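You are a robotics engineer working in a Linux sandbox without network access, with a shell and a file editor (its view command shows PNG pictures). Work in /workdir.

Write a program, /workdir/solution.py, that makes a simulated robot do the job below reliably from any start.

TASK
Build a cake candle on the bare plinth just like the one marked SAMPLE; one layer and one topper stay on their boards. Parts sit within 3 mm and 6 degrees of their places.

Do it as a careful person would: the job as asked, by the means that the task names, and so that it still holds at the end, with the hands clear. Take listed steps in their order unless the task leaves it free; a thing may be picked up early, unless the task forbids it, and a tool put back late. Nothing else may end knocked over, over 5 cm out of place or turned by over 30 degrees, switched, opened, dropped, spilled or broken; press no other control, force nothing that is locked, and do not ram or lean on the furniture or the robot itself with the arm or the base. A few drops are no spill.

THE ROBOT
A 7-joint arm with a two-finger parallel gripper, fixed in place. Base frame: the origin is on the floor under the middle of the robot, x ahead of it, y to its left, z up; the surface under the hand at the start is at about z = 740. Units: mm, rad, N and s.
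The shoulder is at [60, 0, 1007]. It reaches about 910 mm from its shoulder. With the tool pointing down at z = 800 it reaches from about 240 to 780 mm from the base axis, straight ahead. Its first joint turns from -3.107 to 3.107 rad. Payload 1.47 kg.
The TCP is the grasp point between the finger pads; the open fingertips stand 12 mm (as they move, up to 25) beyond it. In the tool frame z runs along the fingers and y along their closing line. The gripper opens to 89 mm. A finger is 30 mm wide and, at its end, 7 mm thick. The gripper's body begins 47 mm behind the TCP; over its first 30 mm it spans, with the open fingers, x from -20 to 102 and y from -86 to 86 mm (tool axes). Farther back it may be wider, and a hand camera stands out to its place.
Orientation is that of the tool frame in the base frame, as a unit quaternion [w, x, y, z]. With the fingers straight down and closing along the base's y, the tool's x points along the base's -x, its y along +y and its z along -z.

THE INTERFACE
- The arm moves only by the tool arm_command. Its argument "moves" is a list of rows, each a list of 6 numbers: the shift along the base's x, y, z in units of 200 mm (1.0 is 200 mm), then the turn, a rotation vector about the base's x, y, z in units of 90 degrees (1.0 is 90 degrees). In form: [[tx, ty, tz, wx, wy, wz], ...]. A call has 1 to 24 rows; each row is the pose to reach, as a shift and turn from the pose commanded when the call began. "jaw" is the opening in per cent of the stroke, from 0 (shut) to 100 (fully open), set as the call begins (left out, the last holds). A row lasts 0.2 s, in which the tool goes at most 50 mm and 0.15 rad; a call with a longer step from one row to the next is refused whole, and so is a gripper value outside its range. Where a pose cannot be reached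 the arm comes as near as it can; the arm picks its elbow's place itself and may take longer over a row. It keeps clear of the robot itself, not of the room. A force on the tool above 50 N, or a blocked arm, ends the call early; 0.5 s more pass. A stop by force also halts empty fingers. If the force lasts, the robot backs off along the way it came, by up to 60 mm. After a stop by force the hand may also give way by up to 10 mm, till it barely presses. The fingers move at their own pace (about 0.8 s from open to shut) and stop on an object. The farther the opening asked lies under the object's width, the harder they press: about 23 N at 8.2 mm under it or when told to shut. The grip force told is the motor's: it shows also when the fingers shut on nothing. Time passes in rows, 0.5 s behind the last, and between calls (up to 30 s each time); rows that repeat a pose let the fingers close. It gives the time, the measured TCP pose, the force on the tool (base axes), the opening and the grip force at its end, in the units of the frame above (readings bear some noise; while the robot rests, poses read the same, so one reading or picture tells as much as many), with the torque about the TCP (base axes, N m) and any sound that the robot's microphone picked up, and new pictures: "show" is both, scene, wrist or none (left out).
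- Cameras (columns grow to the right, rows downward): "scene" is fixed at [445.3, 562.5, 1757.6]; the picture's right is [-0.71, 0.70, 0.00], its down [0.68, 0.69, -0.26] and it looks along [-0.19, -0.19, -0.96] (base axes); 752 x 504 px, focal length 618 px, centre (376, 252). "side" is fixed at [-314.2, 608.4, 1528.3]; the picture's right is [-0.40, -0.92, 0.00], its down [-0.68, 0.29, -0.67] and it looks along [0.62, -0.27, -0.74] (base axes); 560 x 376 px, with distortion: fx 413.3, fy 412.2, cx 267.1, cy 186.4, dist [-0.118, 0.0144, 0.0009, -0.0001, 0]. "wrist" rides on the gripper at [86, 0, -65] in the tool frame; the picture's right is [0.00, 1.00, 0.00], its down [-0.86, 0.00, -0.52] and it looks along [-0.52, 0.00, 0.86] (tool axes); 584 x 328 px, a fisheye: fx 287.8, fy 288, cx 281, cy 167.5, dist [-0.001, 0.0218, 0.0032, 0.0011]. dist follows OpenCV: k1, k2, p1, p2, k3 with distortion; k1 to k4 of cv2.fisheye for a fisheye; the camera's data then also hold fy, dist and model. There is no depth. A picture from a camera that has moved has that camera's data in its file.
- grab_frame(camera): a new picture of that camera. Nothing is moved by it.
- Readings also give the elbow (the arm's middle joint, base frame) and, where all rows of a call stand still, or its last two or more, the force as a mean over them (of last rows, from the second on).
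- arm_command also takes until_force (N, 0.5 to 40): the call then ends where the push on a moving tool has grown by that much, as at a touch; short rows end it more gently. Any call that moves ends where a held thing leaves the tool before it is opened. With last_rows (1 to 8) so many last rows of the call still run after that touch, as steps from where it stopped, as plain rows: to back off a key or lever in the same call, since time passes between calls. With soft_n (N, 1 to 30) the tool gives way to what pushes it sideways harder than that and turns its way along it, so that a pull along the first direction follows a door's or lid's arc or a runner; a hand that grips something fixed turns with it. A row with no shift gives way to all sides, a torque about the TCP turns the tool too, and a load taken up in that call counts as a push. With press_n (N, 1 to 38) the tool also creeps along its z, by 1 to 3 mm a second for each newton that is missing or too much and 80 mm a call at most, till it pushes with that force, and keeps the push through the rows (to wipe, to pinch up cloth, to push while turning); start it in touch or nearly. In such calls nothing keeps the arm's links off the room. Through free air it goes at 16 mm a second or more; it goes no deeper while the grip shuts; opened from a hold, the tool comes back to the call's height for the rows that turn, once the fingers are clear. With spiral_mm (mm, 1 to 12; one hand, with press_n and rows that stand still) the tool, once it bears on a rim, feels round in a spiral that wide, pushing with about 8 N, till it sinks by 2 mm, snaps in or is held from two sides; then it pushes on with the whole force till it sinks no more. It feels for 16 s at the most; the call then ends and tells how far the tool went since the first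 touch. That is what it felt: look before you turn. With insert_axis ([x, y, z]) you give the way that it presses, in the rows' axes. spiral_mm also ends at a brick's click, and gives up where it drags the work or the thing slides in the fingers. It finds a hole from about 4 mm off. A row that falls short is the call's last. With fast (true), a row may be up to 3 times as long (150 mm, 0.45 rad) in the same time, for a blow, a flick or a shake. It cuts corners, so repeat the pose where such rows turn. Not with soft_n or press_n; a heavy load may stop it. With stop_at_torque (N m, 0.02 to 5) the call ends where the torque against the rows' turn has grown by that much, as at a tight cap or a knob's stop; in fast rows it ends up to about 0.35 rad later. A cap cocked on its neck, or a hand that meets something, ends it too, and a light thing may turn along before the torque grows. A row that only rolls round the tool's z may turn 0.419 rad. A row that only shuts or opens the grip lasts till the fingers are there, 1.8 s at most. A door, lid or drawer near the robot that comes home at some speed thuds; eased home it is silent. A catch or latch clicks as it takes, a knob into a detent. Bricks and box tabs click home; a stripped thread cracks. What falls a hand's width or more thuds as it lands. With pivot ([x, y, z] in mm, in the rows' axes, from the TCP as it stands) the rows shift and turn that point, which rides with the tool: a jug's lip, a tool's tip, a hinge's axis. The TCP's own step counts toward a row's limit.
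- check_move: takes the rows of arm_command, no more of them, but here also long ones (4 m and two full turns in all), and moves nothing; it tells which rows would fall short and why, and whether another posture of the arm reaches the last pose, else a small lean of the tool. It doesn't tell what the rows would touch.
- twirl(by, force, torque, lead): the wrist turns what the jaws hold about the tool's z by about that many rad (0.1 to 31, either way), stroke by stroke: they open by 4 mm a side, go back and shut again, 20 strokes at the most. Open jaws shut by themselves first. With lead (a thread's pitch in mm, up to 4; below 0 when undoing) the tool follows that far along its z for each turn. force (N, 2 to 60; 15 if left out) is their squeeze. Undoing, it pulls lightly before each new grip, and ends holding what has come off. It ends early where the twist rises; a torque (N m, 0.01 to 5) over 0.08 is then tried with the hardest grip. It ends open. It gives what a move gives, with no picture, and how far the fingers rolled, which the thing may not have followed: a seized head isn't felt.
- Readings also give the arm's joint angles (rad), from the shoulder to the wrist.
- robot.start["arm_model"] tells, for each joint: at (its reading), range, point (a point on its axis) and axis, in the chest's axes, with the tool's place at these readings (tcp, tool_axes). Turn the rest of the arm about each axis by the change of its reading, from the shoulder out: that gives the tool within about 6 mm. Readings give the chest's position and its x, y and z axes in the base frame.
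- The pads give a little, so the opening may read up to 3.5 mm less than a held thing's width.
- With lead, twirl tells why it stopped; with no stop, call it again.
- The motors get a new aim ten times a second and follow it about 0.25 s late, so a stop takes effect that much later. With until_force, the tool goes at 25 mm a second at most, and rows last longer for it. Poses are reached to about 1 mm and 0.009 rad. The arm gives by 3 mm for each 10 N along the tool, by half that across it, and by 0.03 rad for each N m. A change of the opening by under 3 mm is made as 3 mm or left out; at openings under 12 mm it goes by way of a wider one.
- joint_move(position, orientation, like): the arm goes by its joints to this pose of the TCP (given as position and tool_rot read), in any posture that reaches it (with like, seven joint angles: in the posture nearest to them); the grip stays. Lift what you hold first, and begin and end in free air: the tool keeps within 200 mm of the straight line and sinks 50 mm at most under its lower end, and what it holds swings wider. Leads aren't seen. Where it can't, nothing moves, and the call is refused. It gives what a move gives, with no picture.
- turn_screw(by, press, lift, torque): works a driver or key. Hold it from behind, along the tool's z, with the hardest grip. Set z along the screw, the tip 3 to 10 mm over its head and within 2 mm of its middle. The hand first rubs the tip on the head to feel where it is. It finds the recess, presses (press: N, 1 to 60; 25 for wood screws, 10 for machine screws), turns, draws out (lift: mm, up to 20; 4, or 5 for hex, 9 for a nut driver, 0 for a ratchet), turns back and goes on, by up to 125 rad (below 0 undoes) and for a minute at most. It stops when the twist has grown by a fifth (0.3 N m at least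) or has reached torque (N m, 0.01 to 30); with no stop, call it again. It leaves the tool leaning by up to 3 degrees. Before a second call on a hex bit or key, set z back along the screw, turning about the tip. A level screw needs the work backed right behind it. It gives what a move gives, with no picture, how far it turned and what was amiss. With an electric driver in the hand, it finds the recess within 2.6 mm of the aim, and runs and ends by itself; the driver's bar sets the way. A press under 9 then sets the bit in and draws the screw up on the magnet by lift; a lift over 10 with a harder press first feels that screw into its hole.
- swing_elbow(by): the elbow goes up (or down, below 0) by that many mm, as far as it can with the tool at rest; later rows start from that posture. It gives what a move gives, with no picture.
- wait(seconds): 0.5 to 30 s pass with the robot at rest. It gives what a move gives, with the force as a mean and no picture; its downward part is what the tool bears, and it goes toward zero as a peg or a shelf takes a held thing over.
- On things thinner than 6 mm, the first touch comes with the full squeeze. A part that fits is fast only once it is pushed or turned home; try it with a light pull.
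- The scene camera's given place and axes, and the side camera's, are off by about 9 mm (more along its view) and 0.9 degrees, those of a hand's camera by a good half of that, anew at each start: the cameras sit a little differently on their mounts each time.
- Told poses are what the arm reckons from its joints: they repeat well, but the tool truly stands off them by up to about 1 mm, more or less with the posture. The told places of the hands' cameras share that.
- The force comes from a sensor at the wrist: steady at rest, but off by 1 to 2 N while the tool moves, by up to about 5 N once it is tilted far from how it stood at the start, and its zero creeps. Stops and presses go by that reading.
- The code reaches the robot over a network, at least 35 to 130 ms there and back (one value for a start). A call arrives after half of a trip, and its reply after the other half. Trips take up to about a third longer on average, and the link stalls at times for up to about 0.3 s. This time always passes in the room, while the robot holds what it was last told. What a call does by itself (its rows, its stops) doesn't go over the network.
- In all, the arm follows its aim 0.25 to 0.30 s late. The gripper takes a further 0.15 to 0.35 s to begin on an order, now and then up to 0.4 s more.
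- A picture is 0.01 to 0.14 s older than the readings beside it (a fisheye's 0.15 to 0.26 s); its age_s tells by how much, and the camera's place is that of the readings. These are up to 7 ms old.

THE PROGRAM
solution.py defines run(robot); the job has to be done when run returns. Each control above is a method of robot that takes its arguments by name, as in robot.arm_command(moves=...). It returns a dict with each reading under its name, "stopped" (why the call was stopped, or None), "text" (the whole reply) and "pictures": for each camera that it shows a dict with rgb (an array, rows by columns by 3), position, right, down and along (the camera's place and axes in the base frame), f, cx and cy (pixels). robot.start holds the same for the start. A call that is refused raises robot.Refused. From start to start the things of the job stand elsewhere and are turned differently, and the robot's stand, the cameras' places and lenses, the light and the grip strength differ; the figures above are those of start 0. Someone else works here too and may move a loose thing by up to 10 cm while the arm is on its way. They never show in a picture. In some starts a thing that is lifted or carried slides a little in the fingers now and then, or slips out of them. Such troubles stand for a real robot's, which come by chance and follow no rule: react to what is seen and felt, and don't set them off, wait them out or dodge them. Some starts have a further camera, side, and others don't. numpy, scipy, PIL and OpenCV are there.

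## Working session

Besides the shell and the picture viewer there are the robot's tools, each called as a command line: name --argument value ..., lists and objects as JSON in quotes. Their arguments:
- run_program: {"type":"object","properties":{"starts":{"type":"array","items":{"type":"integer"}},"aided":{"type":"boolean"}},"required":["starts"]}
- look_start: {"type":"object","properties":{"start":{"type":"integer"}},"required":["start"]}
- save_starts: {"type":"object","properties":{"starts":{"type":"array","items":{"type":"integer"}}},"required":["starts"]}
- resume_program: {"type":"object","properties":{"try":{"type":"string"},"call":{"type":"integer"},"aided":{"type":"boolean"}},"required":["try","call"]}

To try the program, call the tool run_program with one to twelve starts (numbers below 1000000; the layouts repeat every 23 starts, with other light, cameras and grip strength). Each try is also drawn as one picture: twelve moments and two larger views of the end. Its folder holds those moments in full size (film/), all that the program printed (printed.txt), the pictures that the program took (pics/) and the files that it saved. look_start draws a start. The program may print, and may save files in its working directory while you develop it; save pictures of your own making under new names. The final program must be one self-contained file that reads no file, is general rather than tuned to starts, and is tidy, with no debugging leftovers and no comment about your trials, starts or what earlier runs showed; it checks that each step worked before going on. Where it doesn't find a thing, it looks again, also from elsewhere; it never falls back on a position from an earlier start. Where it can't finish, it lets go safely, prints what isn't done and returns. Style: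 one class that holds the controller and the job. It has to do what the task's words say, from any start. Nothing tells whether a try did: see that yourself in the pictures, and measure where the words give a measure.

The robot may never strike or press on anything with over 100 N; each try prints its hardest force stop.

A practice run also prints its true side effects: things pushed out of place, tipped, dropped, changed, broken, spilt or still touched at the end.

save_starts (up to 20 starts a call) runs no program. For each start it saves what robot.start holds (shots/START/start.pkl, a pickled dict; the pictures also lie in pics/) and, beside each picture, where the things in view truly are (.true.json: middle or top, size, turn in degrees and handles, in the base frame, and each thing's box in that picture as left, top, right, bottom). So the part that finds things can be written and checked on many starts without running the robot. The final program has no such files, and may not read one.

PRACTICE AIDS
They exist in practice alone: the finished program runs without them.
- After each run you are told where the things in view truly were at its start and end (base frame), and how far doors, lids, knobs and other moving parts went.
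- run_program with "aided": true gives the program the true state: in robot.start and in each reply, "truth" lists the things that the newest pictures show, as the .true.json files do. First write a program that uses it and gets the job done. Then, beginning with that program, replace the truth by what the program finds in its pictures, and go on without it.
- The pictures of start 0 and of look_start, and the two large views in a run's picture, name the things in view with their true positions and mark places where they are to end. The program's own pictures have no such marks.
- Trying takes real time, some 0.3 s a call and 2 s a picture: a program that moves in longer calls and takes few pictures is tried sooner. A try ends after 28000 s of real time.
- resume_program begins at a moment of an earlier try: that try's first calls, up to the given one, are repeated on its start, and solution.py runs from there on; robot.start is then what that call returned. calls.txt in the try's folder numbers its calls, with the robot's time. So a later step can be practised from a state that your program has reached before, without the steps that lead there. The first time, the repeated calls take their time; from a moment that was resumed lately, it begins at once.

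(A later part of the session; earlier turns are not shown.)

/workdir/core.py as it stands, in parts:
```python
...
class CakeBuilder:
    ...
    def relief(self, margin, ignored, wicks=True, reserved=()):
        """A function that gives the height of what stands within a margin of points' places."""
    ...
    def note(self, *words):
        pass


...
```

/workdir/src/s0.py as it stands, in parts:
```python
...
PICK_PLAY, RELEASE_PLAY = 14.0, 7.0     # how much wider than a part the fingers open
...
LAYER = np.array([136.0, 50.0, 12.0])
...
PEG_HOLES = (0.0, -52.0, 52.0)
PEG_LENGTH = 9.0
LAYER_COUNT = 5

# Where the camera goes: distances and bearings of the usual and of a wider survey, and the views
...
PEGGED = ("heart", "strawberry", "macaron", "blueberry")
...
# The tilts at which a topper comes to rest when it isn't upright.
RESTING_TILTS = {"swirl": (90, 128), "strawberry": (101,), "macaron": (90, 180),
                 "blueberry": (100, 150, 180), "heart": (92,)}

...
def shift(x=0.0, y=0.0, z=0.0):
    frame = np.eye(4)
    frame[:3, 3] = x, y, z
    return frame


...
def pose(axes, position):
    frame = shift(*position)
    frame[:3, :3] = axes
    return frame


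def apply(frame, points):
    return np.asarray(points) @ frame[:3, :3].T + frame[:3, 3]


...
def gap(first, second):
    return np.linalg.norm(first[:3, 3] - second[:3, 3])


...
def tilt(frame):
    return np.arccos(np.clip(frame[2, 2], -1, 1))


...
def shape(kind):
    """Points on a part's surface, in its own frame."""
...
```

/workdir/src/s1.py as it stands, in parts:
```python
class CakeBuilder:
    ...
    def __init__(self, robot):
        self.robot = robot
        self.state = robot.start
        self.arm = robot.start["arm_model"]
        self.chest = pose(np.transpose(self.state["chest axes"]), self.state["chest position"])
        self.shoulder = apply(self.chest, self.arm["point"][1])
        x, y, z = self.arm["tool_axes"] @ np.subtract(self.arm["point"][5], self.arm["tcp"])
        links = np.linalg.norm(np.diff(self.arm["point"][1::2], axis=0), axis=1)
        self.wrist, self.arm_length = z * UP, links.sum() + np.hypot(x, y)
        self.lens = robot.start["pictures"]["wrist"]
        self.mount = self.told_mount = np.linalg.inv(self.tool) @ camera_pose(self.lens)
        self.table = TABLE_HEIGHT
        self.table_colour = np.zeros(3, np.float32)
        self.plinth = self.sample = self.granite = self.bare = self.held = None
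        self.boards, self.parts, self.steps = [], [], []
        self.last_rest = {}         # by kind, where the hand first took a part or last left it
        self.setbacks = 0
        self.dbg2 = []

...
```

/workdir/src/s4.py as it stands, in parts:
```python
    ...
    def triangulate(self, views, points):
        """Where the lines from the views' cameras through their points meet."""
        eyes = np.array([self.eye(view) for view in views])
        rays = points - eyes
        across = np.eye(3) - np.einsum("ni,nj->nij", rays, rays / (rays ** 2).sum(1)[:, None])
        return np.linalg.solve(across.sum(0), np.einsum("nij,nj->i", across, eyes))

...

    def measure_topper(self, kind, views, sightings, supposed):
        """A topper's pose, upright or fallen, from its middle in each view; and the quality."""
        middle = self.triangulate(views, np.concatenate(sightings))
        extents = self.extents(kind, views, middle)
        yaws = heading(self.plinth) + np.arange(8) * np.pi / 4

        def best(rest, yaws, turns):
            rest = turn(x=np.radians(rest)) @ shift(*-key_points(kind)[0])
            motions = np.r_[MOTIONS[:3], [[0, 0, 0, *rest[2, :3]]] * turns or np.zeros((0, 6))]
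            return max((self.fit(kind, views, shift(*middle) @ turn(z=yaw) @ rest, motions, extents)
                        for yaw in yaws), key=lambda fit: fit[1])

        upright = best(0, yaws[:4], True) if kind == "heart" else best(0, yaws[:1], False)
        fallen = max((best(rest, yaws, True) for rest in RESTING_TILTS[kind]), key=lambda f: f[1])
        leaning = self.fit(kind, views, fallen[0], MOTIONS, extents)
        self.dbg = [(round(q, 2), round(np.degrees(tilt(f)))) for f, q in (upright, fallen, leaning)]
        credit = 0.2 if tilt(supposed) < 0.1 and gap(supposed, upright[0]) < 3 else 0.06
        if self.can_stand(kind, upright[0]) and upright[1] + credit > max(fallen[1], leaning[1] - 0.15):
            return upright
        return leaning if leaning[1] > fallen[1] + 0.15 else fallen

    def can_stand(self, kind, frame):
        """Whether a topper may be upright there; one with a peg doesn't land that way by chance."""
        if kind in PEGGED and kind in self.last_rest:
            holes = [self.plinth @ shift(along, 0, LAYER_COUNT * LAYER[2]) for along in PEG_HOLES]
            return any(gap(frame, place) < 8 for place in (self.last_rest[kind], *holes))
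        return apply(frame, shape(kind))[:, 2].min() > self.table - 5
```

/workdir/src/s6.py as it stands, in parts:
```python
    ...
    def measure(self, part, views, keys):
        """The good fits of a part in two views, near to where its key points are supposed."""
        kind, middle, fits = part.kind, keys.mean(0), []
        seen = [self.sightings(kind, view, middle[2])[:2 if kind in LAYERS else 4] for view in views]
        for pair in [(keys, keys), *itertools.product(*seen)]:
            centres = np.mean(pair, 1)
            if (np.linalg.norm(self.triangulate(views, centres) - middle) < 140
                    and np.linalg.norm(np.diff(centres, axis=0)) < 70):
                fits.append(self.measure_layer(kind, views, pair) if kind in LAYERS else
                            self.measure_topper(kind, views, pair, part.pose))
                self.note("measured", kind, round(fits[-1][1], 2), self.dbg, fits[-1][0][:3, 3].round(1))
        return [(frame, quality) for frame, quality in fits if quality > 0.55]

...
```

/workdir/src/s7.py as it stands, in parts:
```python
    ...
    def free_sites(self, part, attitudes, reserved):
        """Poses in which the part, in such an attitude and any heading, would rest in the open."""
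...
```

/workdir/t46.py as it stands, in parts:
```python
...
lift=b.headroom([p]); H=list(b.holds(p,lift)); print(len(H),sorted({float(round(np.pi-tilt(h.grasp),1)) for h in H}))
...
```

```bash
cd /workdir && cat src/s7.py
```

```text
    # ---------------------------------------------------------------- planning

    def headroom(self, ignored):
        """A function that tells how far a tool pose must rise to clear all but these parts."""
        reliefs = self.relief(1.5, ignored), self.relief(5, ignored)

        def lift(tool, openings, allowed=0.0):
            needed = 0.0
            for points, relief, spare in zip(hand_points(*openings), reliefs, (1.4, 4)):
                points = apply(tool, points)
                needed = max(needed, (relief(points) - points[:, 2]).max() + spare)
                if needed > allowed:
                    return None
            return needed
        return lift

    def holds(self, part, lift, rough=False, risk=np.inf):
        """The ways to take a part up, the safest first; rough ones heed only where a topper is."""
        kind, frame = part.kind, part.pose
        if rough:
            cloud = apply(frame, shape(kind))
            foot = *np.mean(outline(cloud), (0, 1)), cloud[:, 2].min()
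            kind, frame = "lump", pose(self.plinth[:3, :3], foot)
        frames, outward = frame @ spins(kind), hand_axes(self.bearing(frame[:3, 3]), 0)
        ways = [way[1:] for way in grips(kind) if way[0] < risk]
        for play, (width, grasp) in itertools.product((PICK_PLAY, RELEASE_PLAY), ways):
            tools = [tool for tool in frames @ grasp if tool[2, 2] < -0.7 and abs(tool[2, 1]) < 0.6]
            tools.sort(key=lambda tool: turn_between(tool, outward) + 9 * abs(tool[2, 1])
                       + 9 * abs(tool[:3, 1] @ part.pose[:3, 2]))
            for tool in tools:
                above = backed_off(tool, APPROACH)
                if (lift(tool, (width, width + play)) is not None
                        and all(self.solve(way) is not None for way in (above, tool))):
                    yield Record(part=part, width=width, play=play, rough=rough, taken=tool,
                                 above=above, grasp=np.linalg.inv(part.pose) @ tool)
                    break

    def placing(self, hold, sites, start, lift):
        """The tool pose that leaves the part at one of the sites, and how far it then sinks."""
        kind, on_cake = hold.part.kind, gap(sites[0], self.plinth) < 85
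        if kind in LAYERS:
            slide = 24 if on_cake else 3
        else:
            slide = 3 if on_cake and kind in PEGGED else 15
        goals = [goal for goal in sites @ hold.grasp if goal[2, 2] < 0.1 and abs(goal[2, 1]) < 0.6]
        goals.sort(key=lambda goal: turn_between(goal, start) + gap(goal, start) / 200)
        for goal in goals:
            rise = lift(goal, (hold.width, hold.width + RELEASE_PLAY), slide)
            if rise is not None:
                goal = shift(z=rise) @ goal
                if all(self.solve(way) is not None for way in (goal, self.raised(goal, hold))):
                    return goal, rise
        return None

    def plan(self, part, sites, rough):
        """A hold by which the part can be both taken and left at one of the sites; or None."""
        lift = self.headroom([part])
        holds = self.holds(part, lift, rough) if sites else ()
        return next((hold for hold in holds if self.placing(hold, sites, hold.taken, lift)), None)

    def free_sites(self, part, attitudes, reserved):
        """Poses in which the part, in such an attitude and any heading, would rest in the open."""
        ground, around, *wider = (self.relief(margin, [part], reserved=reserved)
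                                  for margin in (0, 22, 60, 110, 160))
        spots = [apply(board, grid(range(-60, 61, 20), range(-120, 121, 20), [0]).reshape(-1, 3))
                 for board in self.boards]
        spots = np.r_[np.concatenate(spots)[:, :2], np.unique((self.bare.data / 20).round() * 20, axis=0)]
        radii = np.linalg.norm(spots - self.shoulder[:2], axis=1)
        spots = spots[(380 < radii) & (radii < 660) & (around(spots) < ground(spots) + 1)
                      & (ground(spots) < self.table + BOARD[2] + 1)]
        costs = np.linalg.norm(spots - part.pose[:2, 3], axis=1)
        costs += 200 * sum(relief(spots) > ground(spots) + 1 for relief in wider)
        points, sites = shape(part.kind), []
        for spot in spots[costs.argsort()]:
            level, outward = ground(spot), direction(self.bearing(spot))
            for attitude, angle in itertools.product(attitudes, np.radians(range(0, 360, 30))):
                site = shift(*spot, level - apply(attitude, points)[:, 2].min()) @ turn(z=angle) @ attitude
                cloud = apply(site, points[::7] * 1.2)
                facing = part.kind in LAYERS or abs(site[2, 2]) > 0.7 or (
                    site[:3, 2] @ outward > -0.2 and wider[0](apply(site, 100 * UP)) < level + 15)
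                known = level > self.table + 1 or self.bare.query(cloud[:, :2])[0].max() < 10
                if facing and known and around(cloud).max() - 1 < level < ground(cloud).min() + 1:
                    sites.append(site)
            if len(sites) > 50 * len(attitudes):
                break
        return sites

    def way_out(self, part, movable):
        """The shortest free shift after which a layer could be gripped; or None."""
        relief, lift = self.relief(2, [part, *movable]), self.headroom([part, *movable])
        points, table = apply(part.pose, shape(part.kind)[::3]), outline(self.bare.data)
        passable = np.maximum(relief(points), points[:, 2].min() + 3)
        flat = shift(*points.mean(0)[:2]) @ turn(z=heading(part.pose))

        def suits(way):
            ground = relief(apply(shift(*way) @ flat, shape(part.kind)))
            moved = Record(kind=part.kind, pose=shift(*way[:2], ground.max()) @ flat)
            return (np.mean(ground > ground.max() - 1) > 0.8
                    and distance_to(table, [moved.pose[:3, 3]]) < 0
                    and next(self.holds(moved, lift, risk=1.4), None))

        for guide, length, angle in itertools.product(
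                (flat, self.plinth, *self.boards), range(15, 180, 10), np.arange(4) * np.pi / 2):
            out = direction(heading(guide) + angle)
            swept = points + np.arange(length, 0, -5)[:, None, None] * out
            if np.all(relief(swept) <= passable) and all(suits(out * (length - s)) for s in (0, 10)):
                return out * length
        return None

    # ---------------------------------------------------------------- handling

    def pick(self, part, sites, rough=False):
        """Takes a part up so that it can be left at one of the sites; False if there is no way."""
        hold = self.plan(part, sites, rough)
        if hold is None:
            return False
        self.note("pick", part.kind, hold.grasp[:3, 3].round(1), round(np.pi - tilt(hold.grasp), 2), "rough" * rough)
        self.travel(hold.above, hold.width + hold.play)
        if not self.still_there(part):
            raise Setback(f"the {part.kind} part has been moved")
        if self.move(hold.taken, pace=8, until_force=TOUCH) > 3:
            raise Setback(f"something is in the way at the {part.kind} part")
        self.set_opening(0)
        if abs(self.state["gripper_width"] - hold.width) > (22 if rough else 4):
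            self.set_opening(hold.width + hold.play)
            raise Setback(f"the {part.kind} part was not gripped properly")
        self.held, hold.reading = hold, self.state["gripper_width"]
        self.last_rest.setdefault(part.kind, part.pose)
        if self.move(hold.above, pace=20, settle=0) > 5:
            raise Setback(f"the {part.kind} part did not come free")
        return True

    def lower(self, goal, slide=0.0, force=TOUCH):
        """Lowers the held part till it touches; tells how far above the goal that was."""
        self.move(goal if slide else shift(z=-2) @ goal, pace=8, until_force=force)
        return self.tool[2, 3] - goal[2, 3]

    def release(self):
        hold, self.held = self.held, None
        self.last_rest[hold.part.kind] = hold.part.pose
        self.set_opening(hold.width + RELEASE_PLAY)
        if abs(self.tool[2, 1]) > 0.1:
            self.move(backed_off(self.tool, 30), pace=15, settle=0)
        self.rise()

    def thread(self, goal, slide):
        """Lowers a layer over the wicks; while it lands on their tips, tries places round about."""
        for aside in (np.zeros(3), *circle(6) * 2.5):
            aim = shift(*aside) @ goal
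            self.travel(self.raised(aim))
            self.note("thread", aside.round(1), round(slide, 1))
            if any(self.lower(aim, slide, force) < 12 for force in (TOUCH, 2 * TOUCH)):
                return True
        return False

    def plug(self, goal, slide):
        """Lowers a topper into its hole or over its wick, feeling round for it if need be."""
        push, search, limit = (2, 3.5, 5.5) if self.held.part.kind in PEGGED else (12, 7, 12)
        self.travel(self.raised(goal))
        short = self.lower(goal, slide)
        self.note("lowered", self.held.part.kind, round(short, 1), round(slide, 1))
        if short > push:
            short = self.lower(goal, slide, 2 * TOUCH)
            self.note("pushed", round(short, 1))
        if short > search:
            self.command([self.tool] * 2, press_n=10, spiral_mm=5, insert_axis=[0, 0, -1])
            short = self.lower(pose(goal[:3, :3], [*self.tool[:2, 3], goal[2, 3]]), slide)
            self.note("spiral", round(short, 1))
        return short < limit

    def put_on_cake(self, seats):
        """Threads or plugs the held part into one of these seats, given in the plinth's frame."""
        def placing():
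            sites = [self.plinth @ seat for seat in seats]
            found = self.placing(hold, sites, self.tool, self.headroom([hold.part]))
            if found is None:
                raise Setback(f"the {kind} part cannot be brought to its place")
            return found

        hold, kind = self.held, self.held.part.kind
        self.watch_plinth(placing()[0])
        goal, slide = placing()
        if not (self.thread if kind in LAYERS else self.plug)(goal, slide):
            raise Setback(f"the {kind} part did not go down to its seat")
        hold.part.pose = shift(z=-slide) @ goal @ np.linalg.inv(hold.grasp)
        self.release()

    def watch_plinth(self, goal):
        """Checks the plinth's place from beside the goal, where the held part doesn't hide it."""
        over = self.raised(goal)
        upright = hand_axes(heading(over @ turn(y=-np.pi / 4)), 0) if over[2, 2] > -0.85 else over
        sides = [pose(upright[:3, :3], over[:3, 3] + side * upright[:3, 1]) for side in (-115, 115)]
        sample = outline(self.sample_clouds()[0])
        sides.sort(key=lambda side: gap(side, self.tool) + 150 * (distance_to(sample, [side[:3, 3]]) < 50))
        for beside in sides:
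            self.travel(self.within_reach(self.raised(beside)))
            found = self.track_plinth([self.photograph()])
            self.note("plinth", self.dbg, self.plinth[:2, 3].round(1))
            if found:
                return
        raise Setback("the plinth is no longer where it was")

    def set_aside(self, part, reserved=()):
        """Moves a part into the open, upright or as near to that as can be; False if it can't."""
        choices = [([np.eye(4)], False)]
        if part.kind in LAYERS:
            choices.append(([turn(x=lean) for lean in (-0.97, 0.97)], False))
        else:
            if tilt(part.pose) > 2:
                choices.append((turn(x=np.pi / 2) @ spins(part.kind), False))
            choices.append(([pose(part.pose[:3, :3], (0, 0, 0))], True))
        for attitudes, rough in choices:
            sites = self.free_sites(part, attitudes, reserved)
            if self.pick(part, sites, rough):
                break
        else:
            return False
        goal, slide = self.placing(self.held, sites, self.held.taken, self.headroom([part]))
        self.note("aside", part.kind, goal[:3, 3].round(), round(tilt(goal @ np.linalg.inv(self.held.grasp)), 2))
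        self.travel(shift(z=20) @ goal)
        if self.lower(goal, slide) > 8:
            raise Setback(f"something is in the way of the {part.kind} part")
        part.pose = shift(z=-slide) @ goal @ np.linalg.inv(self.held.grasp)
        self.release()
        return True

    def needed(self, but):
        kinds = [step.kind for step in self.steps if not step.done]
        return [part for part in self.parts if part is not but and part.kind in kinds]

    def clear(self, cloud, part):
        """Sets aside another part of the cake that lies in or beside this cloud, if there is one."""
        for other in self.needed(part):
            if distance_to(outline(cloud), apply(other.pose, shape(other.kind))) < 18:
                if self.inspect(other) and not self.set_aside(other, [cloud]):
                    self.make_room(other)
                return True
        return False

    def make_room(self, part):
        """Drags a layer that is hemmed in or too far away to where the fingers can take it."""
        cloud = apply(part.pose, shape(part.kind))
        for movable in ([], self.needed(part)):
            way = self.way_out(part, movable) if part.kind in LAYERS else None
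            if way is not None:
                break
        if way is not None and not movable:
            self.drag(part, way)
        elif not self.clear(cloud if way is None else np.r_[cloud, cloud + way], part):
            raise Setback(f"the {part.kind} part cannot be gripped")

    def drag(self, part, way):
        """Draws a layer along with spread fingertips: set behind it, or else pressed on it."""
        cloud, ahead = apply(part.pose, shape(part.kind)), way / np.linalg.norm(way)
        middle, spread = cloud.mean(0), 20 if abs(ahead @ part.pose[:3, 0]) > 0.7 else 60
        hooks, presses = [], []
        for pitch, side in itertools.product(np.arange(0, 0.75, 0.05), (-1, 1)):
            hand = hand_axes(np.arctan2(*side * ahead[1::-1]), pitch) @ shift(15, 0, -fingertip(spread))
            for behind in range(2, 40, 2):
                corner = middle + ahead * (((cloud - middle) @ ahead).min() - behind)
                hooks.append((behind, shift(*corner[:2], cloud[:, 2].min() + 4) @ hand))
            for back in (15, 5, -5):
                corner = middle - back * side * ahead
                under = np.abs((cloud - corner) @ ahead * side - 15) < 15
                if under.any():
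                    presses.append(shift(*corner[:2], cloud[under, 2].max()) @ hand)
        lift, lift_over = self.headroom([]), self.headroom([part])

        def free(touch):
            return (all(lift_over(shift(*way * share) @ touch, (spread,)) is not None
                        for share in np.linspace(0, 1, 5))
                    and all(self.solve(shift(z=rise) @ touch) is not None for rise in (0, APPROACH)))

        hook = next((tool for _, tool in hooks
                     if lift(shift(*1.5 * ahead) @ tool, (spread,)) is not None and free(tool)), None)
        touch = hook if hook is not None else next(filter(free, presses), None)
        if touch is None:
            raise Setback(f"the {part.kind} part is out of reach")
        self.note("drag", part.kind, way.round(), round(np.pi - tilt(touch), 2), "hook" * (hook is not None), (touch[:3, 3] - middle).round())
        self.travel(shift(z=APPROACH) @ touch, spread)
        if not self.still_there(part):
            raise Setback(f"the {part.kind} part has been moved")
        if self.move(touch, pace=8, until_force=3) > 5:
            raise Setback(f"something is in the way at the {part.kind} part")
        if hook is not None:
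            self.move(shift(*way + 4 * ahead) @ touch, pace=8, until_force=TOUCH)
        else:
            strokes = int(np.linalg.norm(way) / 30) + 1
            for stroke in [np.zeros(3)] + [way / strokes] * strokes:
                self.move(shift(*stroke) @ self.tool, pace=1.5, settle=3, press_n=TOUCH,
                          insert_axis=[0, 0, -1])
        part.pose = shift(*(self.tool - touch)[:2, 3]) @ part.pose
        self.move(shift(*15 * UP - 3 * ahead) @ self.tool, settle=0)

    def let_go(self):
        """Sets what the hand holds down, where it was taken if possible, and lifts the hand."""
        with contextlib.suppress(Setback):
            if self.held:
                self.travel(self.held.above)
        if self.held:
            way = (self.held.taken - self.held.above)[:3, 3]
            self.lower(shift(*way * (self.tool - self.held.taken)[2, 3] / -way[2]) @ self.tool)
            self.held.part.pose = self.tool @ np.linalg.inv(self.held.grasp)
            self.release()
        self.rise()
```

```bash
cd /workdir && cat src/s2.py src/s3.py; cat build.py dev.py stress.py cfg_top.py cfg_lay.py
```

```text
    # ---------------------------------------------------------------- the wrist camera

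    def photograph(self):
        """A view whose pixels hold the logarithms of brightness, red/green and blue/green."""
        picture = self.robot.grab_frame(camera="wrist")["pictures"]["wrist"]
        light = np.log(cv2.GaussianBlur(np.float32(picture["rgb"]), (0, 0), 0.5) + 4)
        red, green, blue = light.transpose(2, 0, 1)
        image = np.dstack([light.mean(2), red - green, blue - green])
        # The camera's axes are told more finely than the tool's.
        tool = pose(camera_pose(picture)[:3, :3] @ self.told_mount[:3, :3].T, self.tool[:3, 3])
        return Record(tool=tool, opening=self.state["gripper_width"], image=image)

    def project(self, view, points):
        local = apply(np.linalg.inv(view.tool @ self.mount), points)
        radius = np.hypot(local[..., 0], local[..., 1]) + 1e-9
        angle = np.arctan2(radius, local[..., 2])
        bent = angle * np.polyval([*self.lens["dist"][::-1], 1], angle ** 2) / radius
        focal, centre = (self.lens["f"], self.lens["fy"]), (self.lens["cx"], self.lens["cy"])
        return local[..., :2] * bent[..., None] * focal + centre

    def pixel_colours(self, view, pixels):
        """The colours of these pixels, relative to the table's; NaN where unseen."""
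        rows = np.float32(pixels).reshape(len(pixels), -1, 2)
        seen = cv2.remap(view.image, rows, None, cv2.INTER_LINEAR, borderValue=(np.nan,) * 3)
        return seen.reshape(*pixels.shape[:-1], 3) - self.table_colour

    def colours(self, view, points):
        return self.pixel_colours(view, self.project(view, points))

    def eye(self, view):
        return apply(view.tool, self.mount[:3, 3])

    def rays(self, view, pixels):
        """The camera's place and the unit directions of these pixels."""
        focal, centre = (self.lens["f"], self.lens["fy"]), (self.lens["cx"], self.lens["cy"])
        plane = (pixels - centre) / focal
        angle = bent = np.linalg.norm(plane, axis=-1, keepdims=True) + 1e-9
        for _ in range(6):
            angle = bent / np.polyval([*self.lens["dist"][::-1], 1], angle ** 2)
        local = np.concatenate([plane * np.sin(angle) / bent, np.cos(angle)], -1)
        camera = view.tool @ self.mount
        return camera[:3, 3], local @ camera[:3, :3].T

    def ground_points(self, view, pixels, height):
        eye, rays = self.rays(view, pixels)
        return eye + rays * (height - eye[2]) / rays[..., 2:]

    def without(self, view, *things, fingers=True):
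        """A copy of a view in which the fingers and these convex clouds of points are unseen."""
        image, clouds = view.image.copy(), list(things)
        if fingers:
            for low, high in hand_boxes(view.opening)[FINGERS]:
                clouds.append(apply(view.tool, box_points(low - 8, high + 8, 12)))
        for cloud in clouds:
            outline = cv2.convexHull(np.int32(self.project(view, cloud).round()))
            cv2.fillConvexPoly(image, outline, (np.nan,) * 3)
        return Record(tool=view.tool, opening=view.opening, image=image)

    def look(self, eye, target, bearing=None):
        """Photographs the target's points from `eye`, or from as near to it as the arm can."""
        bearing = self.bearing(eye) if bearing is None else bearing
        inward, size = -direction(self.bearing(eye)), np.array(self.lens["rgb"].shape[1::-1])
        swings = sorted(np.arange(-5, 6) * 0.5, key=abs)
        for back, swing, less in itertools.product(range(0, 250, 50), swings, (0.0, 0.2, 0.4)):
            way = np.mean(target, 0) - eye - back * inward
            pitch = CAMERA_DOWN + np.arctan2(way @ direction(bearing + swing), -way[2])
            goal = hand_axes(bearing + swing, np.clip(pitch, -0.15, 0.6) - less)
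            goal = self.raised(shift(*eye + back * inward - apply(goal, self.mount[:3, 3])) @ goal)
            pixels = self.project(Record(tool=goal), target)
            if np.all((20 < pixels) & (pixels < size - (20, 60))) and self.solve(goal) is not None:
                self.travel(goal, STROKE if self.held is None else None)
                return self.photograph()
        raise Setback("a viewpoint is out of reach")

    # ---------------------------------------------------------------- plinths and boards

    def mosaic(self, views, height):
        """A map of the views at one height: its points and their colours, rows along x."""
        eyes = np.array([self.eye(view) for view in views])
        low, high = eyes.min(0) - 300, eyes.max(0) + 300
        points = grid(np.arange(low[0], high[0], MAP_STEP), np.arange(low[1], high[1], MAP_STEP),
                      [height])[:, :, 0]
        colours = np.full(points.shape, np.nan, np.float32)
        nearest = np.full(points.shape[:2], np.inf)
        for view, eye in zip(views, eyes):
            seen = self.colours(self.without(view), points)
            distance = np.linalg.norm(points - eye, axis=-1)
            better = (distance < nearest) & np.isfinite(seen[..., 0])
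            colours[better], nearest[better] = seen[better], distance[better]
        return points, colours

    @staticmethod
    def find_slab(points, evidence, size, border):
        """The rectangle with the most evidence along its inside edge and the least outside."""
        reach = np.arange(-1, 1.001, MAP_STEP / 200) * 200
        cells, best = grid(reach, reach, [0])[:, :, 0], (-np.inf, None)
        for yaw in np.radians(np.arange(0, 180, 4)):
            out = (np.abs(apply(turn(z=-yaw), cells)) - size / 2)[..., :2].max(-1)
            inside, around = (-border < out) & (out < 0), (0 < out) & (out < 14)
            kernel = np.float32(inside / inside.sum() - around / around.sum())
            score = cv2.filter2D(np.float32(evidence), -1, kernel, borderType=cv2.BORDER_CONSTANT)
            if score.max() > best[0]:
                best = score.max(), shift(*points.reshape(-1, 3)[score.argmax()]) @ turn(z=yaw)
        return best

    def find_plinth(self, views):
        """The rough pose of the bare plinth's top: a whole rectangle of grey speckle."""
        points, colours = self.mosaic(views, self.table + PLINTH[2])
        light = np.nan_to_num(colours[..., 0])
        speckle = np.sqrt(np.abs(cv2.cornerMinEigenVal(light, 3)))
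        grey = (np.linalg.norm(colours[..., 1:], axis=-1) < 0.15) & (light > -1.0)
        evidence = np.clip(speckle / 0.04 - 0.6, 0, 1) * grey
        return self.find_slab(points, evidence, PLINTH, 40)

    def texture(self, view, frame, size, step):
        """The view's fine pattern of brightness on the xy plane of a frame; zero where unseen."""
        axes = [np.arange(-side / 2, side / 2 + 0.01, step) for side in size]
        light = self.colours(view, apply(frame, grid(*axes, [0])[:, :, 0]))[..., 0]
        seen = np.isfinite(light)

        def blurred(radius):
            total = cv2.GaussianBlur(np.nan_to_num(light), (0, 0), radius / step)
            return total / (cv2.GaussianBlur(np.float32(seen), (0, 0), radius / step) + 1e-6)

        return np.where(seen, blurred(0.6) - blurred(3.0), 0)

    def match_granite(self, views, top, slack):
        """Pixels at which pairs of views show the same spots of the plinth's top."""
        step, half, size = 0.5, 20, np.array([240, 150])
        slack, matches = int(slack / step), []
        maps = [self.texture(self.without(view), top, size, step) for view in views]
        spots = grid(np.arange(-66, 67, 22), (-22, 0, 22)).reshape(-1, 2)
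        for first, second in itertools.combinations(range(len(views)), 2):
            pairs = []
            for spot in spots:
                row, column = np.int32((spot + size / 2) / step)
                patch, area = (maps[index][row - r:row + r + 1, column - r:column + r + 1]
                               for index, r in ((first, half), (second, half + slack)))
                score = cv2.matchTemplate(area, patch, cv2.TM_CCOEFF_NORMED)
                found = peak(score)
                if patch.all() and score.max() > 0.6 and found is not None:
                    pairs.append([[*spot, 0], [*(spot + (found - slack) * step), 0]])
            if len(pairs) >= 4:
                points = apply(top, pairs)
                matches.append([(views[index], self.project(views[index], points[:, side]))
                                for side, index in enumerate((first, second))])
        return matches

    def calibrate(self, views, top):
        """Finds the camera's mount and the height at which all views of the granite agree."""
        def disagreement(change, mount, matches):
            self.mount = mount @ shift(*change[:3]) @ turn(*change[3:6] / 100)
            spots = [[self.ground_points(view, pixels, top[2, 3] + change[6])
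                      for view, pixels in match] for match in matches]
            return np.concatenate([(first - second)[:, :2].ravel() for first, second in spots])

        for slack in (26, 4, 2):
            mount, matches = self.mount, self.match_granite(views, top, slack)
            if len(matches) < len(views):
                return None
            fit = optimize.least_squares(disagreement, np.zeros(7), loss="cauchy",
                                         f_scale=slack / 8, args=(mount, matches))
            error = np.median(np.abs(disagreement(fit.x, mount, matches)))
            top = shift(z=fit.x[6]) @ top
        self.dbg = error, len(matches)
        return top if error < 0.8 else None

    def find_wicks(self, views, top):
        """The exact pose of the plinth's top, from its two cream wicks over the grey stone."""
        heights = np.arange(20, WICK_LENGTH - 5, 6)
        for slack, step in ((24, 1.0), (7, 0.35)):
            span, feet = np.arange(-slack, slack + 0.01, step), []
            for along in WICKS:
                points = apply(top, grid(span + along, span, heights))
                cream = [-self.colours(view, points)[..., 2] for view in views]
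                votes = np.nan_to_num(np.clip(cream, 0.02, 0.1)).mean((0, 3))
                votes = cv2.GaussianBlur(votes, (0, 0), 1.5 / step)
                if peak(votes) is None or votes.max() < 0.045:
                    return None
                feet.append(apply(top, [*(peak(votes) * step - slack + (along, 0)), 0]))
            line = feet[1] - feet[0]
            top = shift(*np.mean(feet, 0)) @ turn(z=np.arctan2(line[1], line[0]))
        self.dbg += np.linalg.norm(line), votes.max()
        return top if abs(np.linalg.norm(line) - np.ptp(WICKS)) < 1.5 else None

import sys,glob,re
parts=sorted(glob.glob('src/s[0-9].py'))
core=''.join(open(p).read() for p in parts)
open('core.py','w').write(core)
if sys.argv[1:]:
    out=core+''.join(open(f).read() for f in sys.argv[1:])
else:
    out=core.replace("    def note(self, *words):\n        pass\n\n","")
    out=''.join(l for l in out.splitlines(True) if not re.match(r'\s*self\.(note\(|dbg2? |miss )',l))
    out=re.sub(r'\n+def run\(robot\)','\n\n\ndef run(robot)',out)
open('solution.py','w').write(out)


import traceback as _tb, time as _time
class Dev(CakeBuilder):
    def note(self, *words):
        self.robot.notes.append('%4d %s' % (len(self.robot.log)-1, ' '.join(str(np.round(w,2).tolist()) if isinstance(w,np.ndarray) else str(w) for w in words).replace('np.float64','').replace('np.float32','')))
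        self.robot.log[-1].setdefault('after',[]).append(self.robot.notes[-1])
    def photograph(self):
        v=super().photograph()
        self.memo('mem')
        return v
    def memo(self,key):
        self.robot.log[-1][key]=_pk.dumps({k:getattr(self,k) for k in('mount','table','table_colour','plinth','sample','boards','parts','steps','held','last_rest')})
        self.robot.log[0]['bare']=self.bare
    def inspect(self,part):
        ok=super().inspect(part); self.memo('mem2'); return ok
def run(robot):
    r=Rec(robot); r.notes=[]; b=Dev(r); t=_time.process_time()
    try: b.build()
    except Exception: print(_tb.format_exc()[-700:])
    finally:
        r.log[0]['granite']=b.granite; r.save(); open('notes.txt','w').write('\n'.join(r.notes)+'\n')
        print('t',b.state['time'],'cpu',round(_time.process_time()-t),'calls',len(r.log))


class Stress(Dev):
    """dev: drops parts on purpose"""
    KINDS=STRESS_KINDS
    def __init__(s,r):
        super().__init__(r); s.rng=np.random.default_rng(int(r.start['pictures']['wrist']['rgb'].sum())); s.done=[]; s.cur=None; s.left=None
    def command(s,poses,**o):
        h=s.held
        if h is not None and h is not s.cur:
            s.cur=h; s.left=None; n=sum(st.done for st in s.steps)
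            if h.part.kind in s.KINDS and n not in s.done:
                s.done.append(n); s.left=STRESS_WHEN(s,h)
        if h is not None and s.left is not None and 'until_force' not in o:
            for i,p in enumerate(poses):
                if s.left(p):
                    s.left=None
                    if i>1: super().command(poses[:i-1],**o)
                    s.held=None
                    super().command((poses[max(i-1,0):]+[poses[-1]]*3)[:3],jaw=min(100.,100*(h.width+14)/89))
                    s.note('FORCED DROP',h.part.kind,s.tool[:3,3].round())
                    s.held=h
                    super().command([s.tool]*3,jaw=0.)
                    return
        super().command(poses,**o)
    def inspect(s,part):
        ok=super().inspect(part)
        name={'swirl':'cream swirl'}.get(part.kind,part.kind)
        T=[t for t in s.robot.log[-1]['reply'].get('truth',[]) if (t['name']==name or t['name'] in(f'wax {name}',f'{name} wax layer'))]
        if T:
            t=min(T,key=lambda t:np.linalg.norm(t['centre']-part.pose[:3,3]))
            P=apply(part.pose,shape(part.kind)); z=shape(part.kind)[:,2]; c=apply(part.pose,[0,0,(z.min()+z.max())/2])
            s.note('   truth',part.kind,t['centre'],'tilt',t.get('tilt',0),'yaw',t['yaw'],'| found' if ok else '| LOST',(c-t['centre']).round(1),'tilt',round(np.degrees(tilt(part.pose))))
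        return ok
    def build(s):
        if s.persist(s.prepare,3):
            for step in s.steps:
                n=len(s.robot.log)
                if not s.persist(functools.partial(s.work_on,step),9):
                    print('FAILED',step.kind,n)
                    if step.kind in LAYERS: break
        s.persist(lambda:True,3)
def run(robot):
    r=Rec(robot); r.notes=[]; b=Stress(r); t=_time.process_time()
    import builtins
    def pr(*a):
        b.note('##',*a)
        if not str(a[0]).startswith(('Setback','The sample')): builtins.print(*a)
    globals()['print']=pr
    try: b.build()
    except Exception: print(_tb.format_exc()[-700:])
    finally:
        r.log[0]['granite']=b.granite; r.save(); open('notes.txt','w').write('\n'.join(r.notes)+'\n')
        print('t',b.state['time'],'cpu',round(_time.process_time()-t),'calls',len(r.log))

STRESS_KINDS=('heart','strawberry','macaron','swirl')
def STRESS_WHEN(s,h):
    d0=np.linalg.norm((h.taken-s.plinth)[:2,3]); u=s.rng.random(); 
    if u<0.2: return lambda p: p[2,3]>h.taken[2,3]+40
    d=s.rng.random()*d0
    return lambda p: np.linalg.norm((p-s.plinth)[:2,3])<max(d,60)

STRESS_KINDS=LAYERS
def STRESS_WHEN(s,h): return None
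```

```bash
cd /workdir && cp -r src src_v3 && python3 - <<'EOF'
import re
def sub(f,a,b):
    s=open(f).read(); assert s.count(a)==1,(f,a,s.count(a)); open(f,'w').write(s.replace(a,b))
sub('src/s0.py','''RESTING_TILTS = {"swirl": (90, 128), "strawberry": (101,), "macaron": (90, 180),
                 "blueberry": (100, 150, 180), "heart": (92,)}''','''RESTING_TILTS = {"swirl": (90, 128), "strawberry": (101,), "macaron": (90, 140, 180),
                 "blueberry": (100, 150, 180), "heart": (92, 180)}''')
sub('src/s1.py','''        self.last_rest = {}         # by kind, where the hand first took a part or last left it
''','''        self.homes = {}             # by kind, where the hand first took a part
''')
sub('src/s4.py','''    def measure_topper(self, kind, views, sightings, supposed):
        """A topper's pose, upright or fallen, from its middle in each view; and the quality."""
        middle = self.triangulate(views, np.concatenate(sightings))
''','''    def measure_topper(self, part, views, sightings):
        """A topper's pose, upright or fallen, from its middle in each view; and the quality."""
        kind, middle = part.kind, self.triangulate(views, np.concatenate(sightings))
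''')
sub('src/s4.py','''        credit = 0.2 if tilt(supposed) < 0.1 and gap(supposed, upright[0]) < 3 else 0.06
        if self.can_stand(kind, upright[0]) and upright[1] + credit > max(fallen[1], leaning[1] - 0.15):
            return upright
        return leaning if leaning[1] > fallen[1] + 0.15 else fallen

    def can_stand(self, kind, frame):
        """Whether a topper may be upright there; one with a peg doesn't land that way by chance."""
        if kind in PEGGED and kind in self.last_rest:
            holes = [self.plinth @ shift(along, 0, LAYER_COUNT * LAYER[2]) for along in PEG_HOLES]
            return any(gap(frame, place) < 8 for place in (self.last_rest[kind], *holes))
        return apply(frame, shape(kind))[:, 2].min() > self.table - 5
''','''        credit = 0.2 if tilt(part.pose) < 0.1 and gap(part.pose, upright[0]) < 3 else 0.06
        rival = max(fallen[1], leaning[1] - 0.15)
        if upright[1] + credit > rival and self.can_stand(part, upright[0]):
            return upright
        return leaning if leaning[1] > fallen[1] + 0.15 else fallen

    def can_stand(self, part, frame):
        """Whether a topper may be upright there: on the ground, or with its peg in a hole."""
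        ground = self.table
        if part.kind in PEGGED and part.kind in self.homes:
            holes = [self.plinth @ shift(along, 0, LAYER_COUNT * LAYER[2]) for along in PEG_HOLES]
            if any(gap(frame, hole) < 8 for hole in (self.homes[part.kind], *holes)):
                return True
            ground = self.relief(0, [part], wicks=False)(frame[:3, 3])
        return apply(frame, shape(part.kind))[:, 2].min() > ground - 5
''')
sub('src/s6.py','''self.measure_topper(kind, views, pair, part.pose))''','''self.measure_topper(part, views, pair))''')
sub('src/s7.py','''self.last_rest.setdefault(part.kind, part.pose)''','''self.homes.setdefault(part.kind, part.pose)''')
sub('src/s7.py','''        self.last_rest[hold.part.kind] = hold.part.pose
''','')
sub('dev.py',"'last_rest'","'homes'")
EOF
grep -n "last_rest\|measure_topper" *.py | grep -v "^core\|^solution" | cut -c1-160; cat data.py; cat t46.py; cat t30.py; cat t45.py
```

```text
cfg.py:3:SETUP="b.last_rest['macaron']=shift(0,0,0)"
t9.py:10:    F,q=b.measure_layer(kind,vs,S) if kind in LAYERS else b.measure_topper(kind,vs,S,np.eye(4)); z=shape(kind)[:,2]
import pickle,glob,importlib,numpy as np,cv2,time
from core import *
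from mont import mont
np.set_printoptions(suppress=True,precision=2,linewidth=170)
class Fake:
    class Refused(Exception): pass
    def grab_frame(s,camera): return s.reply
def load(run,cls=CakeBuilder):
    L=pickle.load(open(glob.glob(f'runs/{run}/log.pkl')[0],'rb'))
    f=Fake(); f.start=L[0]['reply']; b=cls(f); V=[]; K={}
    for i,e in enumerate(L):
        r=e['reply']
        if 'tool_rot' in r: b.state=r
        for t in r.get('truth',[]):
            n=t['name']
            if n=='cream swirl':
                n=next((k for k in K if k.startswith('sw') and np.linalg.norm(np.subtract(K[k]['centre'],t['centre']))<150),'sw%d'%sum(k.startswith('sw') for k in K))
            K[n]=t
        if e['call']=='grab_frame':
            f.reply=r; v=b.photograph(); v.tag=e['tag']; v.rgb=r['pictures']['wrist']['rgb']; v.truth=dict(K); v.raw=r.get('truth',[]); v.call=i; v.state=b.state; V.append(v)
    return b,V,K
def rgb(c):
    l,a,bb=np.moveaxis(np.nan_to_num(c,nan=-3),-1,0); g=l-(a+bb)/3
    return np.clip(np.exp(np.stack([g+a,g,g+bb],-1))*150,0,255).astype(np.uint8)
def err(P,t,dz=0):
    return np.r_[P[:3,3]+[0,0,dz]-t['centre'],(np.degrees(heading(P))-t['yaw']+90)%180-90]
R9=sorted(p[5:] for p in glob.glob('runs/009_*'))
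def prep(run,verbose=False,cls=CakeBuilder):
    b,V,K=load(run,cls); S=[v for v in V if v.tag=='survey']; t=time.time()
    b.table_colour=np.median(np.concatenate([v.image[40:210:4,100:-100:4].reshape(-1,3) for v in S]),0)
    import os
    if os.path.exists(f'runs/{run}/cal.pkl') and not verbose:
        b.mount,b.plinth=pickle.load(open(f'runs/{run}/cal.pkl','rb')); b.table=b.plinth[2,3]-16; return b,V,K
    sc,P=b.find_plinth(S); m0=b.mount; C=[v for v in V if v.tag=='calib']
    T=b.calibrate(C+S,P); W=b.find_wicks(C,T); d=offset(m0,b.mount)
    if verbose: print(run[-3:],np.round(sc,2),err(P,K['cake plinth'],35).round(),d[0].round(1),np.degrees(d[1]).round(1),np.round(b.dbg,2),err(W,K['cake plinth'],35),round(time.time()-t,1))
    b.plinth=W; b.table=W[2,3]-16; pickle.dump((b.mount,W),open(f'runs/{run}/cal.pkl','wb'))
    return b,V,K
R10=sorted(p[5:] for p in glob.glob('runs/010_*'))
def crop(b,v,c,span=50,res=0.3,axis=None):
    eye=(v.tool@b.mount)[:3,3]; d=(c-eye)/np.linalg.norm(c-eye); u=(v.tool@b.mount)[:3,0]; u=u-d*(u@d); u/=np.linalg.norm(u); w=np.cross(d,u)
    g=grid(np.arange(-span/2,span/2,res),np.arange(-span/2,span/2,res)); return rgb(b.colours(v,c+g[...,:1]*w+g[...,1:]*u))
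def dropped(V):
    for i,v in enumerate(V):
        if v.tag.startswith('drop0:'):
            n=v.tag[6:]; name='cream swirl' if n[:2]=='sw' else n
            if i+2>=len(V) or not V[i+1].tag.startswith('drop:'): continue
            mid=np.mean([(w.tool[:3,3]+40*direction(heading(w.tool))) for w in V[i+1:i+3]],0)
            t=min([t for t in V[i+2].raw if t['name']==name],key=lambda t:np.linalg.norm((t['centre']-mid)[:2]))
            yield name,t,V[i+1:i+3]
def recall(run,call,cls=CakeBuilder,key='mem'):
    """builder with the memory it had at the last picture up to this call, and all views"""
    run=glob.glob('runs/*'+run)[-1][5:]; b,V,K=load(run,cls); L=pickle.load(open(f'runs/{run}/log.pkl','rb'))
    i=max(i for i,e in enumerate(L[:call+1]) if key in e)
    b.bare=L[0].get('bare')
    for k,v in pickle.loads(L[i][key]).items(): setattr(b,k,v)
    b.granite=L[0].get('granite'); b.state=[e['reply'] for e in L[:call+1] if 'tool_rot' in e['reply']][-1]; b.note=print
    return b,{v.call:v for v in V},L

def replay(b,V,first):
    """make look() hand out the logged views from this call on"""
    it=iter([V[c] for c in sorted(V) if c>=first]); b.look=lambda *a,**k: next(it)
from data import *
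b,V,L=recall('028_start321',350,key='mem2')
p=[q for q in b.parts if q.kind=='swirl' and tilt(q.pose)>1][0]; print(p.pose[:3,2:].T.round(2),'outward',direction(b.bearing(p.pose[:3,3])))
S=b.free_sites(p,[np.eye(4)],()); print(len(S),np.unique(np.round([s[:3,3] for s in S]),axis=0).tolist())
lift=b.headroom([p]); H=list(b.holds(p,lift)); print(len(H),sorted({float(round(np.pi-tilt(h.grasp),1)) for h in H}))
for pit in (0.8,1.0,1.2):
    G=[g for _,w,g in grips('swirl') if abs(np.pi-tilt(g)-pit)<0.01 and g[0,2]*0==0]; T=[t for g in G for t in p.pose@spins('swirl')@g if t[2,2]<-0.7 and abs(t[2,1])<0.1]
    print(pit,len(T),sum(lift(t,(22,36)) is not None for t in T),sum(b.solve(t) is not None for t in T))
for h in H[:60:8]:
    goals=[g for g in S@h.grasp if g[2,2]<0.1 and abs(g[2,1])<0.6]
    print(round(np.pi-tilt(h.grasp),1),h.grasp[:3,3].round(1),len(goals),sum(lift(g,(h.width,h.width+7),15) is not None for g in goals),b.placing(h,S,h.taken,lift) is not None)
# random fallen states of toppers / layers near the cake: does the planner get them home?
from dry import *
import sys, multiprocessing as mp
RUNS=['013_start162','013_start165','013_start169','013_start181','021_start211','021_start218','021_start219','021_start227']
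def base(run):
    L=pickle.load(open(f'runs/{run}/log.pkl','rb')); out={}
    for e in L:
        if 'mem' in e:
            m=pickle.loads(e['mem']); n=sum(s.done for s in m['steps'])
            if m['steps'] and m['held'] is None and len([p for p in m['parts']])==12-n: out.setdefault(n,e['mem'])
    bare=L[0].get('bare') or pickle.loads(out[0]).get('bare')
    return L[0]['reply'],out,bare
B={r:base(r) for r in RUNS}
def case(seed):
    rng=np.random.default_rng(seed); run=RUNS[seed%len(RUNS)]; start,mems,bare=B[run]
    f=Fake(); f.start=start; b=Dry(f); n=int(rng.integers(LO,HI))
    for k,v in pickle.loads(mems[n]).items(): setattr(b,k,v)
    for q in b.parts: q.dropped=False
    b.bare=bare; quiet(b); st=b.steps[n]; p=[q for q in b.parts if q.kind==st.kind][0]; P=shape(p.kind)
    ground=b.relief(0,[p])
    for _ in range(1000):
        if p.kind in LAYERS: att=turn(z=rng.normal()*0.4)
        else:
            t=rng.choice([0 if p.kind=='swirl' else RESTING_TILTS[p.kind][0],*RESTING_TILTS[p.kind]])
            att=turn(z=rng.uniform(0,6.28)*(t>0))@turn(x=np.radians(t))
        T=b.plinth@shift(rng.uniform(-130,130),rng.uniform(-100,100))@att; C=apply(T,P); g=ground(C)
        if np.mean(g>g.max()-1)<(0.999 if g.max()<b.table+5 else 0.8) or g.max()>b.table+77: continue
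        T[2,3]+=g.max()-C[:,2].min(); p.pose=T; break
    where=apply(np.linalg.inv(b.plinth),T[:3,3]).round(); t0=time.time()
    try: ok=b.dry([st])
    except Exception as e: ok=False; b.notes.append(repr(e))
    return seed,ok,run[-3:],p.kind,where,round(np.degrees(tilt(T))),round(np.degrees(np.arctan2(*(np.linalg.inv(b.plinth)@T)[1::-1,2 if p.kind not in LAYERS else 0]))),round(time.time()-t0),b.notes
if __name__=='__main__':
    LO,HI,a,z=map(int,sys.argv[1:5])
    with mp.Pool(NP:=__import__('os').cpu_count()) as pool: R=pool.map(case,range(a,z),1)
    print(NP,sum(r[1] for r in R),len(R),'time',np.percentile([r[7] for r in R],[50,90,100]),'actions',np.bincount([sum(n.startswith(('pick','drag')) for n in r[8]) for r in R]))
    for r in R:
        if not r[1]: print(*r[:8],' | '.join(r[8])[:130])
# inverted macarons anywhere
from t30 import *
def case2(seed):
    rng=np.random.default_rng(seed); run=RUNS[seed%len(RUNS)]; start,mems,bare=B[run]
    f=Fake(); f.start=start; b=Dry(f)
    for n in (5,6,7):
        for k,v in pickle.loads(mems[n]).items(): setattr(b,k,v)
        if b.steps[n].kind=='macaron': break
    for q in b.parts: q.dropped=False
    b.bare=bare; quiet(b); st=b.steps[n]; p=[q for q in b.parts if q.kind==st.kind][0]; P=shape(p.kind); ground=b.relief(0,[p]); home=p.pose[:3,3]
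    for _ in range(1000):
        u=rng.random(); T=shift(*home*u+(1-u)*b.plinth[:3,3]+rng.normal(size=3)*60)@turn(z=rng.uniform(0,6))@turn(x=np.radians(TILT)); C=apply(T,P); g=ground(C)
        if np.ptp(g)>1 or g.max()>b.table+77 or np.hypot(*T[:2,3])<440: continue
        T[2,3]+=g.max()-C[:,2].min(); p.pose=T; break
    t0=time.time()
    try: ok=b.dry([st])
    except Exception as e: ok=False; b.notes.append(repr(e))
    return seed,ok,run[-3:],apply(np.linalg.inv(b.plinth),T[:3,3]).round(),round(time.time()-t0),b.notes
if __name__=='__main__':
    TILT,a,z=map(int,sys.argv[1:4])
    with mp.Pool(2) as pool: R=pool.map(case2,range(a,z),1)
    print(sum(r[1] for r in R),len(R),'time',np.percentile([r[4] for r in R],[50,90,100]),'actions',np.bincount([sum(n.startswith(('pick','drag')) for n in r[5]) for r in R]))
    for r in R:
        if not r[1] or z-a<5: print(*r[:5],' | '.join(r[5])[:190])
```

```bash
cd /workdir && python3 - <<'EOF'
def sub(f,a,b):
    s=open(f).read(); assert s.count(a)==1,(f,a,s.count(a)); open(f,'w').write(s.replace(a,b))
sub('src/s7.py','''        for play, (width, grasp) in itertools.product((PICK_PLAY, RELEASE_PLAY), ways):
''','''        for play, (width, grasp) in itertools.product((PICK_PLAY, RELEASE_PLAY), ways):
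            openings = (width, width + play) + (NARROWEST_TOPPER,) * rough
''')
sub('src/s7.py','''                if (lift(tool, (width, width + play)) is not None''','''                if (lift(tool, openings) is not None''')
sub('src/s0.py','''PEG_LENGTH = 9.0
''','''PEG_LENGTH = 9.0
NARROWEST_TOPPER = 12.0
''')
sub('src/s7.py','''            self.note("spiral", round(short, 1))
        return short < limit
''','''            self.note("spiral", round(short, 1))
        return short < limit and np.linalg.norm((self.tool - goal)[:2, 3]) < 6.5
''')
sub('src/s7.py','''        costs = np.linalg.norm(spots - part.pose[:2, 3], axis=1)
''','''        costs = np.linalg.norm(spots - part.pose[:2, 3], axis=1)
        costs += 2 * np.abs(np.linalg.norm(spots - self.shoulder[:2], axis=1) - 540)
''')
sub('src/s7.py','''        for attitudes, rough in choices:
            sites = self.free_sites(part, attitudes, reserved)
''','''        here = apply(part.pose, shape(part.kind))
        for attitudes, rough in choices:
            sites = self.free_sites(part, attitudes, [*reserved, *[here] * rough])
''')
EOF
python3 build.py; cat dry.py | head -60; python3 t46.py
```

```text
from data import *
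import core
class Dry(CakeBuilder):
    _t=None; verbose=True
    @property
    def tool(s): return CakeBuilder.tool.fget(s) if s._t is None else s._t
    def travel(s,goal,opening=None):
        if s.solve(s.within_reach(s.raised(goal))) is None or s.solve(goal) is None: raise Setback('unreachable')
        s._t=goal
    def move(s,*g,**o): s._t=g[-1]; return 0
    def command(s,p,**o): s._t=p[-1]
    def set_opening(s,o): s.state=dict(s.state,gripper_width=s._w if o==0 else o)
    def plan(s,*a):
        h=super().plan(*a)
        if h: s._w=h.width
        return h
    def still_there(s,p): return True
    def inspect(s,p): return True
    def watch_plinth(s,g): pass
    def lower(s,goal,slide=0,force=0): s._t=goal; return 0
    def rise(s): pass
    def take_stock(s,w=None): raise Setback('stock')
    def drag(s,part,way):
        super().drag(part,way)
        P=apply(part.pose,shape(part.kind)); c=P.mean(0); part.pose=shift(*c[:2])@turn(z=heading(part.pose))
        part.pose[2,3]=s.relief(0,[part])(apply(part.pose,shape(part.kind))).max()
    def dry(s,steps=None,tries=6):
        s.held=None
        for st in steps or [x for x in s.steps if not x.done]:
            for k in range(tries):
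                try:
                    if s.work_on(st): break
                except Setback as e: s.note('SETBACK',e); return False
            else: s.note('LOOP'); return False
        return True
def quiet(b):
    b.notes=[]
    b.note=lambda *w: b.notes.append(' '.join(map(str,w))) if w[0] not in('seat','lowered') else None
[[  0.8    0.59   0.  ]
 [416.38 160.15 762.96]] outward [0.91 0.41 0.  ]
60 [[510.0, 276.0, 752.0], [520.0, 259.0, 752.0], [530.0, 242.0, 752.0], [540.0, 224.0, 752.0], [550.0, 207.0, 752.0]]
147 [1.0, 1.2, 1.4, 1.6, 1.8, 2.0]
0.8 70 10 35
1.0 35 10 35
1.2 35 12 35
1.0 [ 0.  19.5  6.3] 60 0 False
1.4 [ 0.  18.6  7.7] 60 8 True
1.0 [ 0.  21.2 12.1] 60 0 False
1.0 [ 0.  21.1  3.8] 60 0 False
1.6 [ 0.  17.7 13. ] 60 0 False
1.6 [ 0.  20.6  8.9] 60 0 False
1.4 [ 0.  21.6  8.2] 60 8 True
1.4 [ 0.  20.7 -4.1] 60 0 False
```

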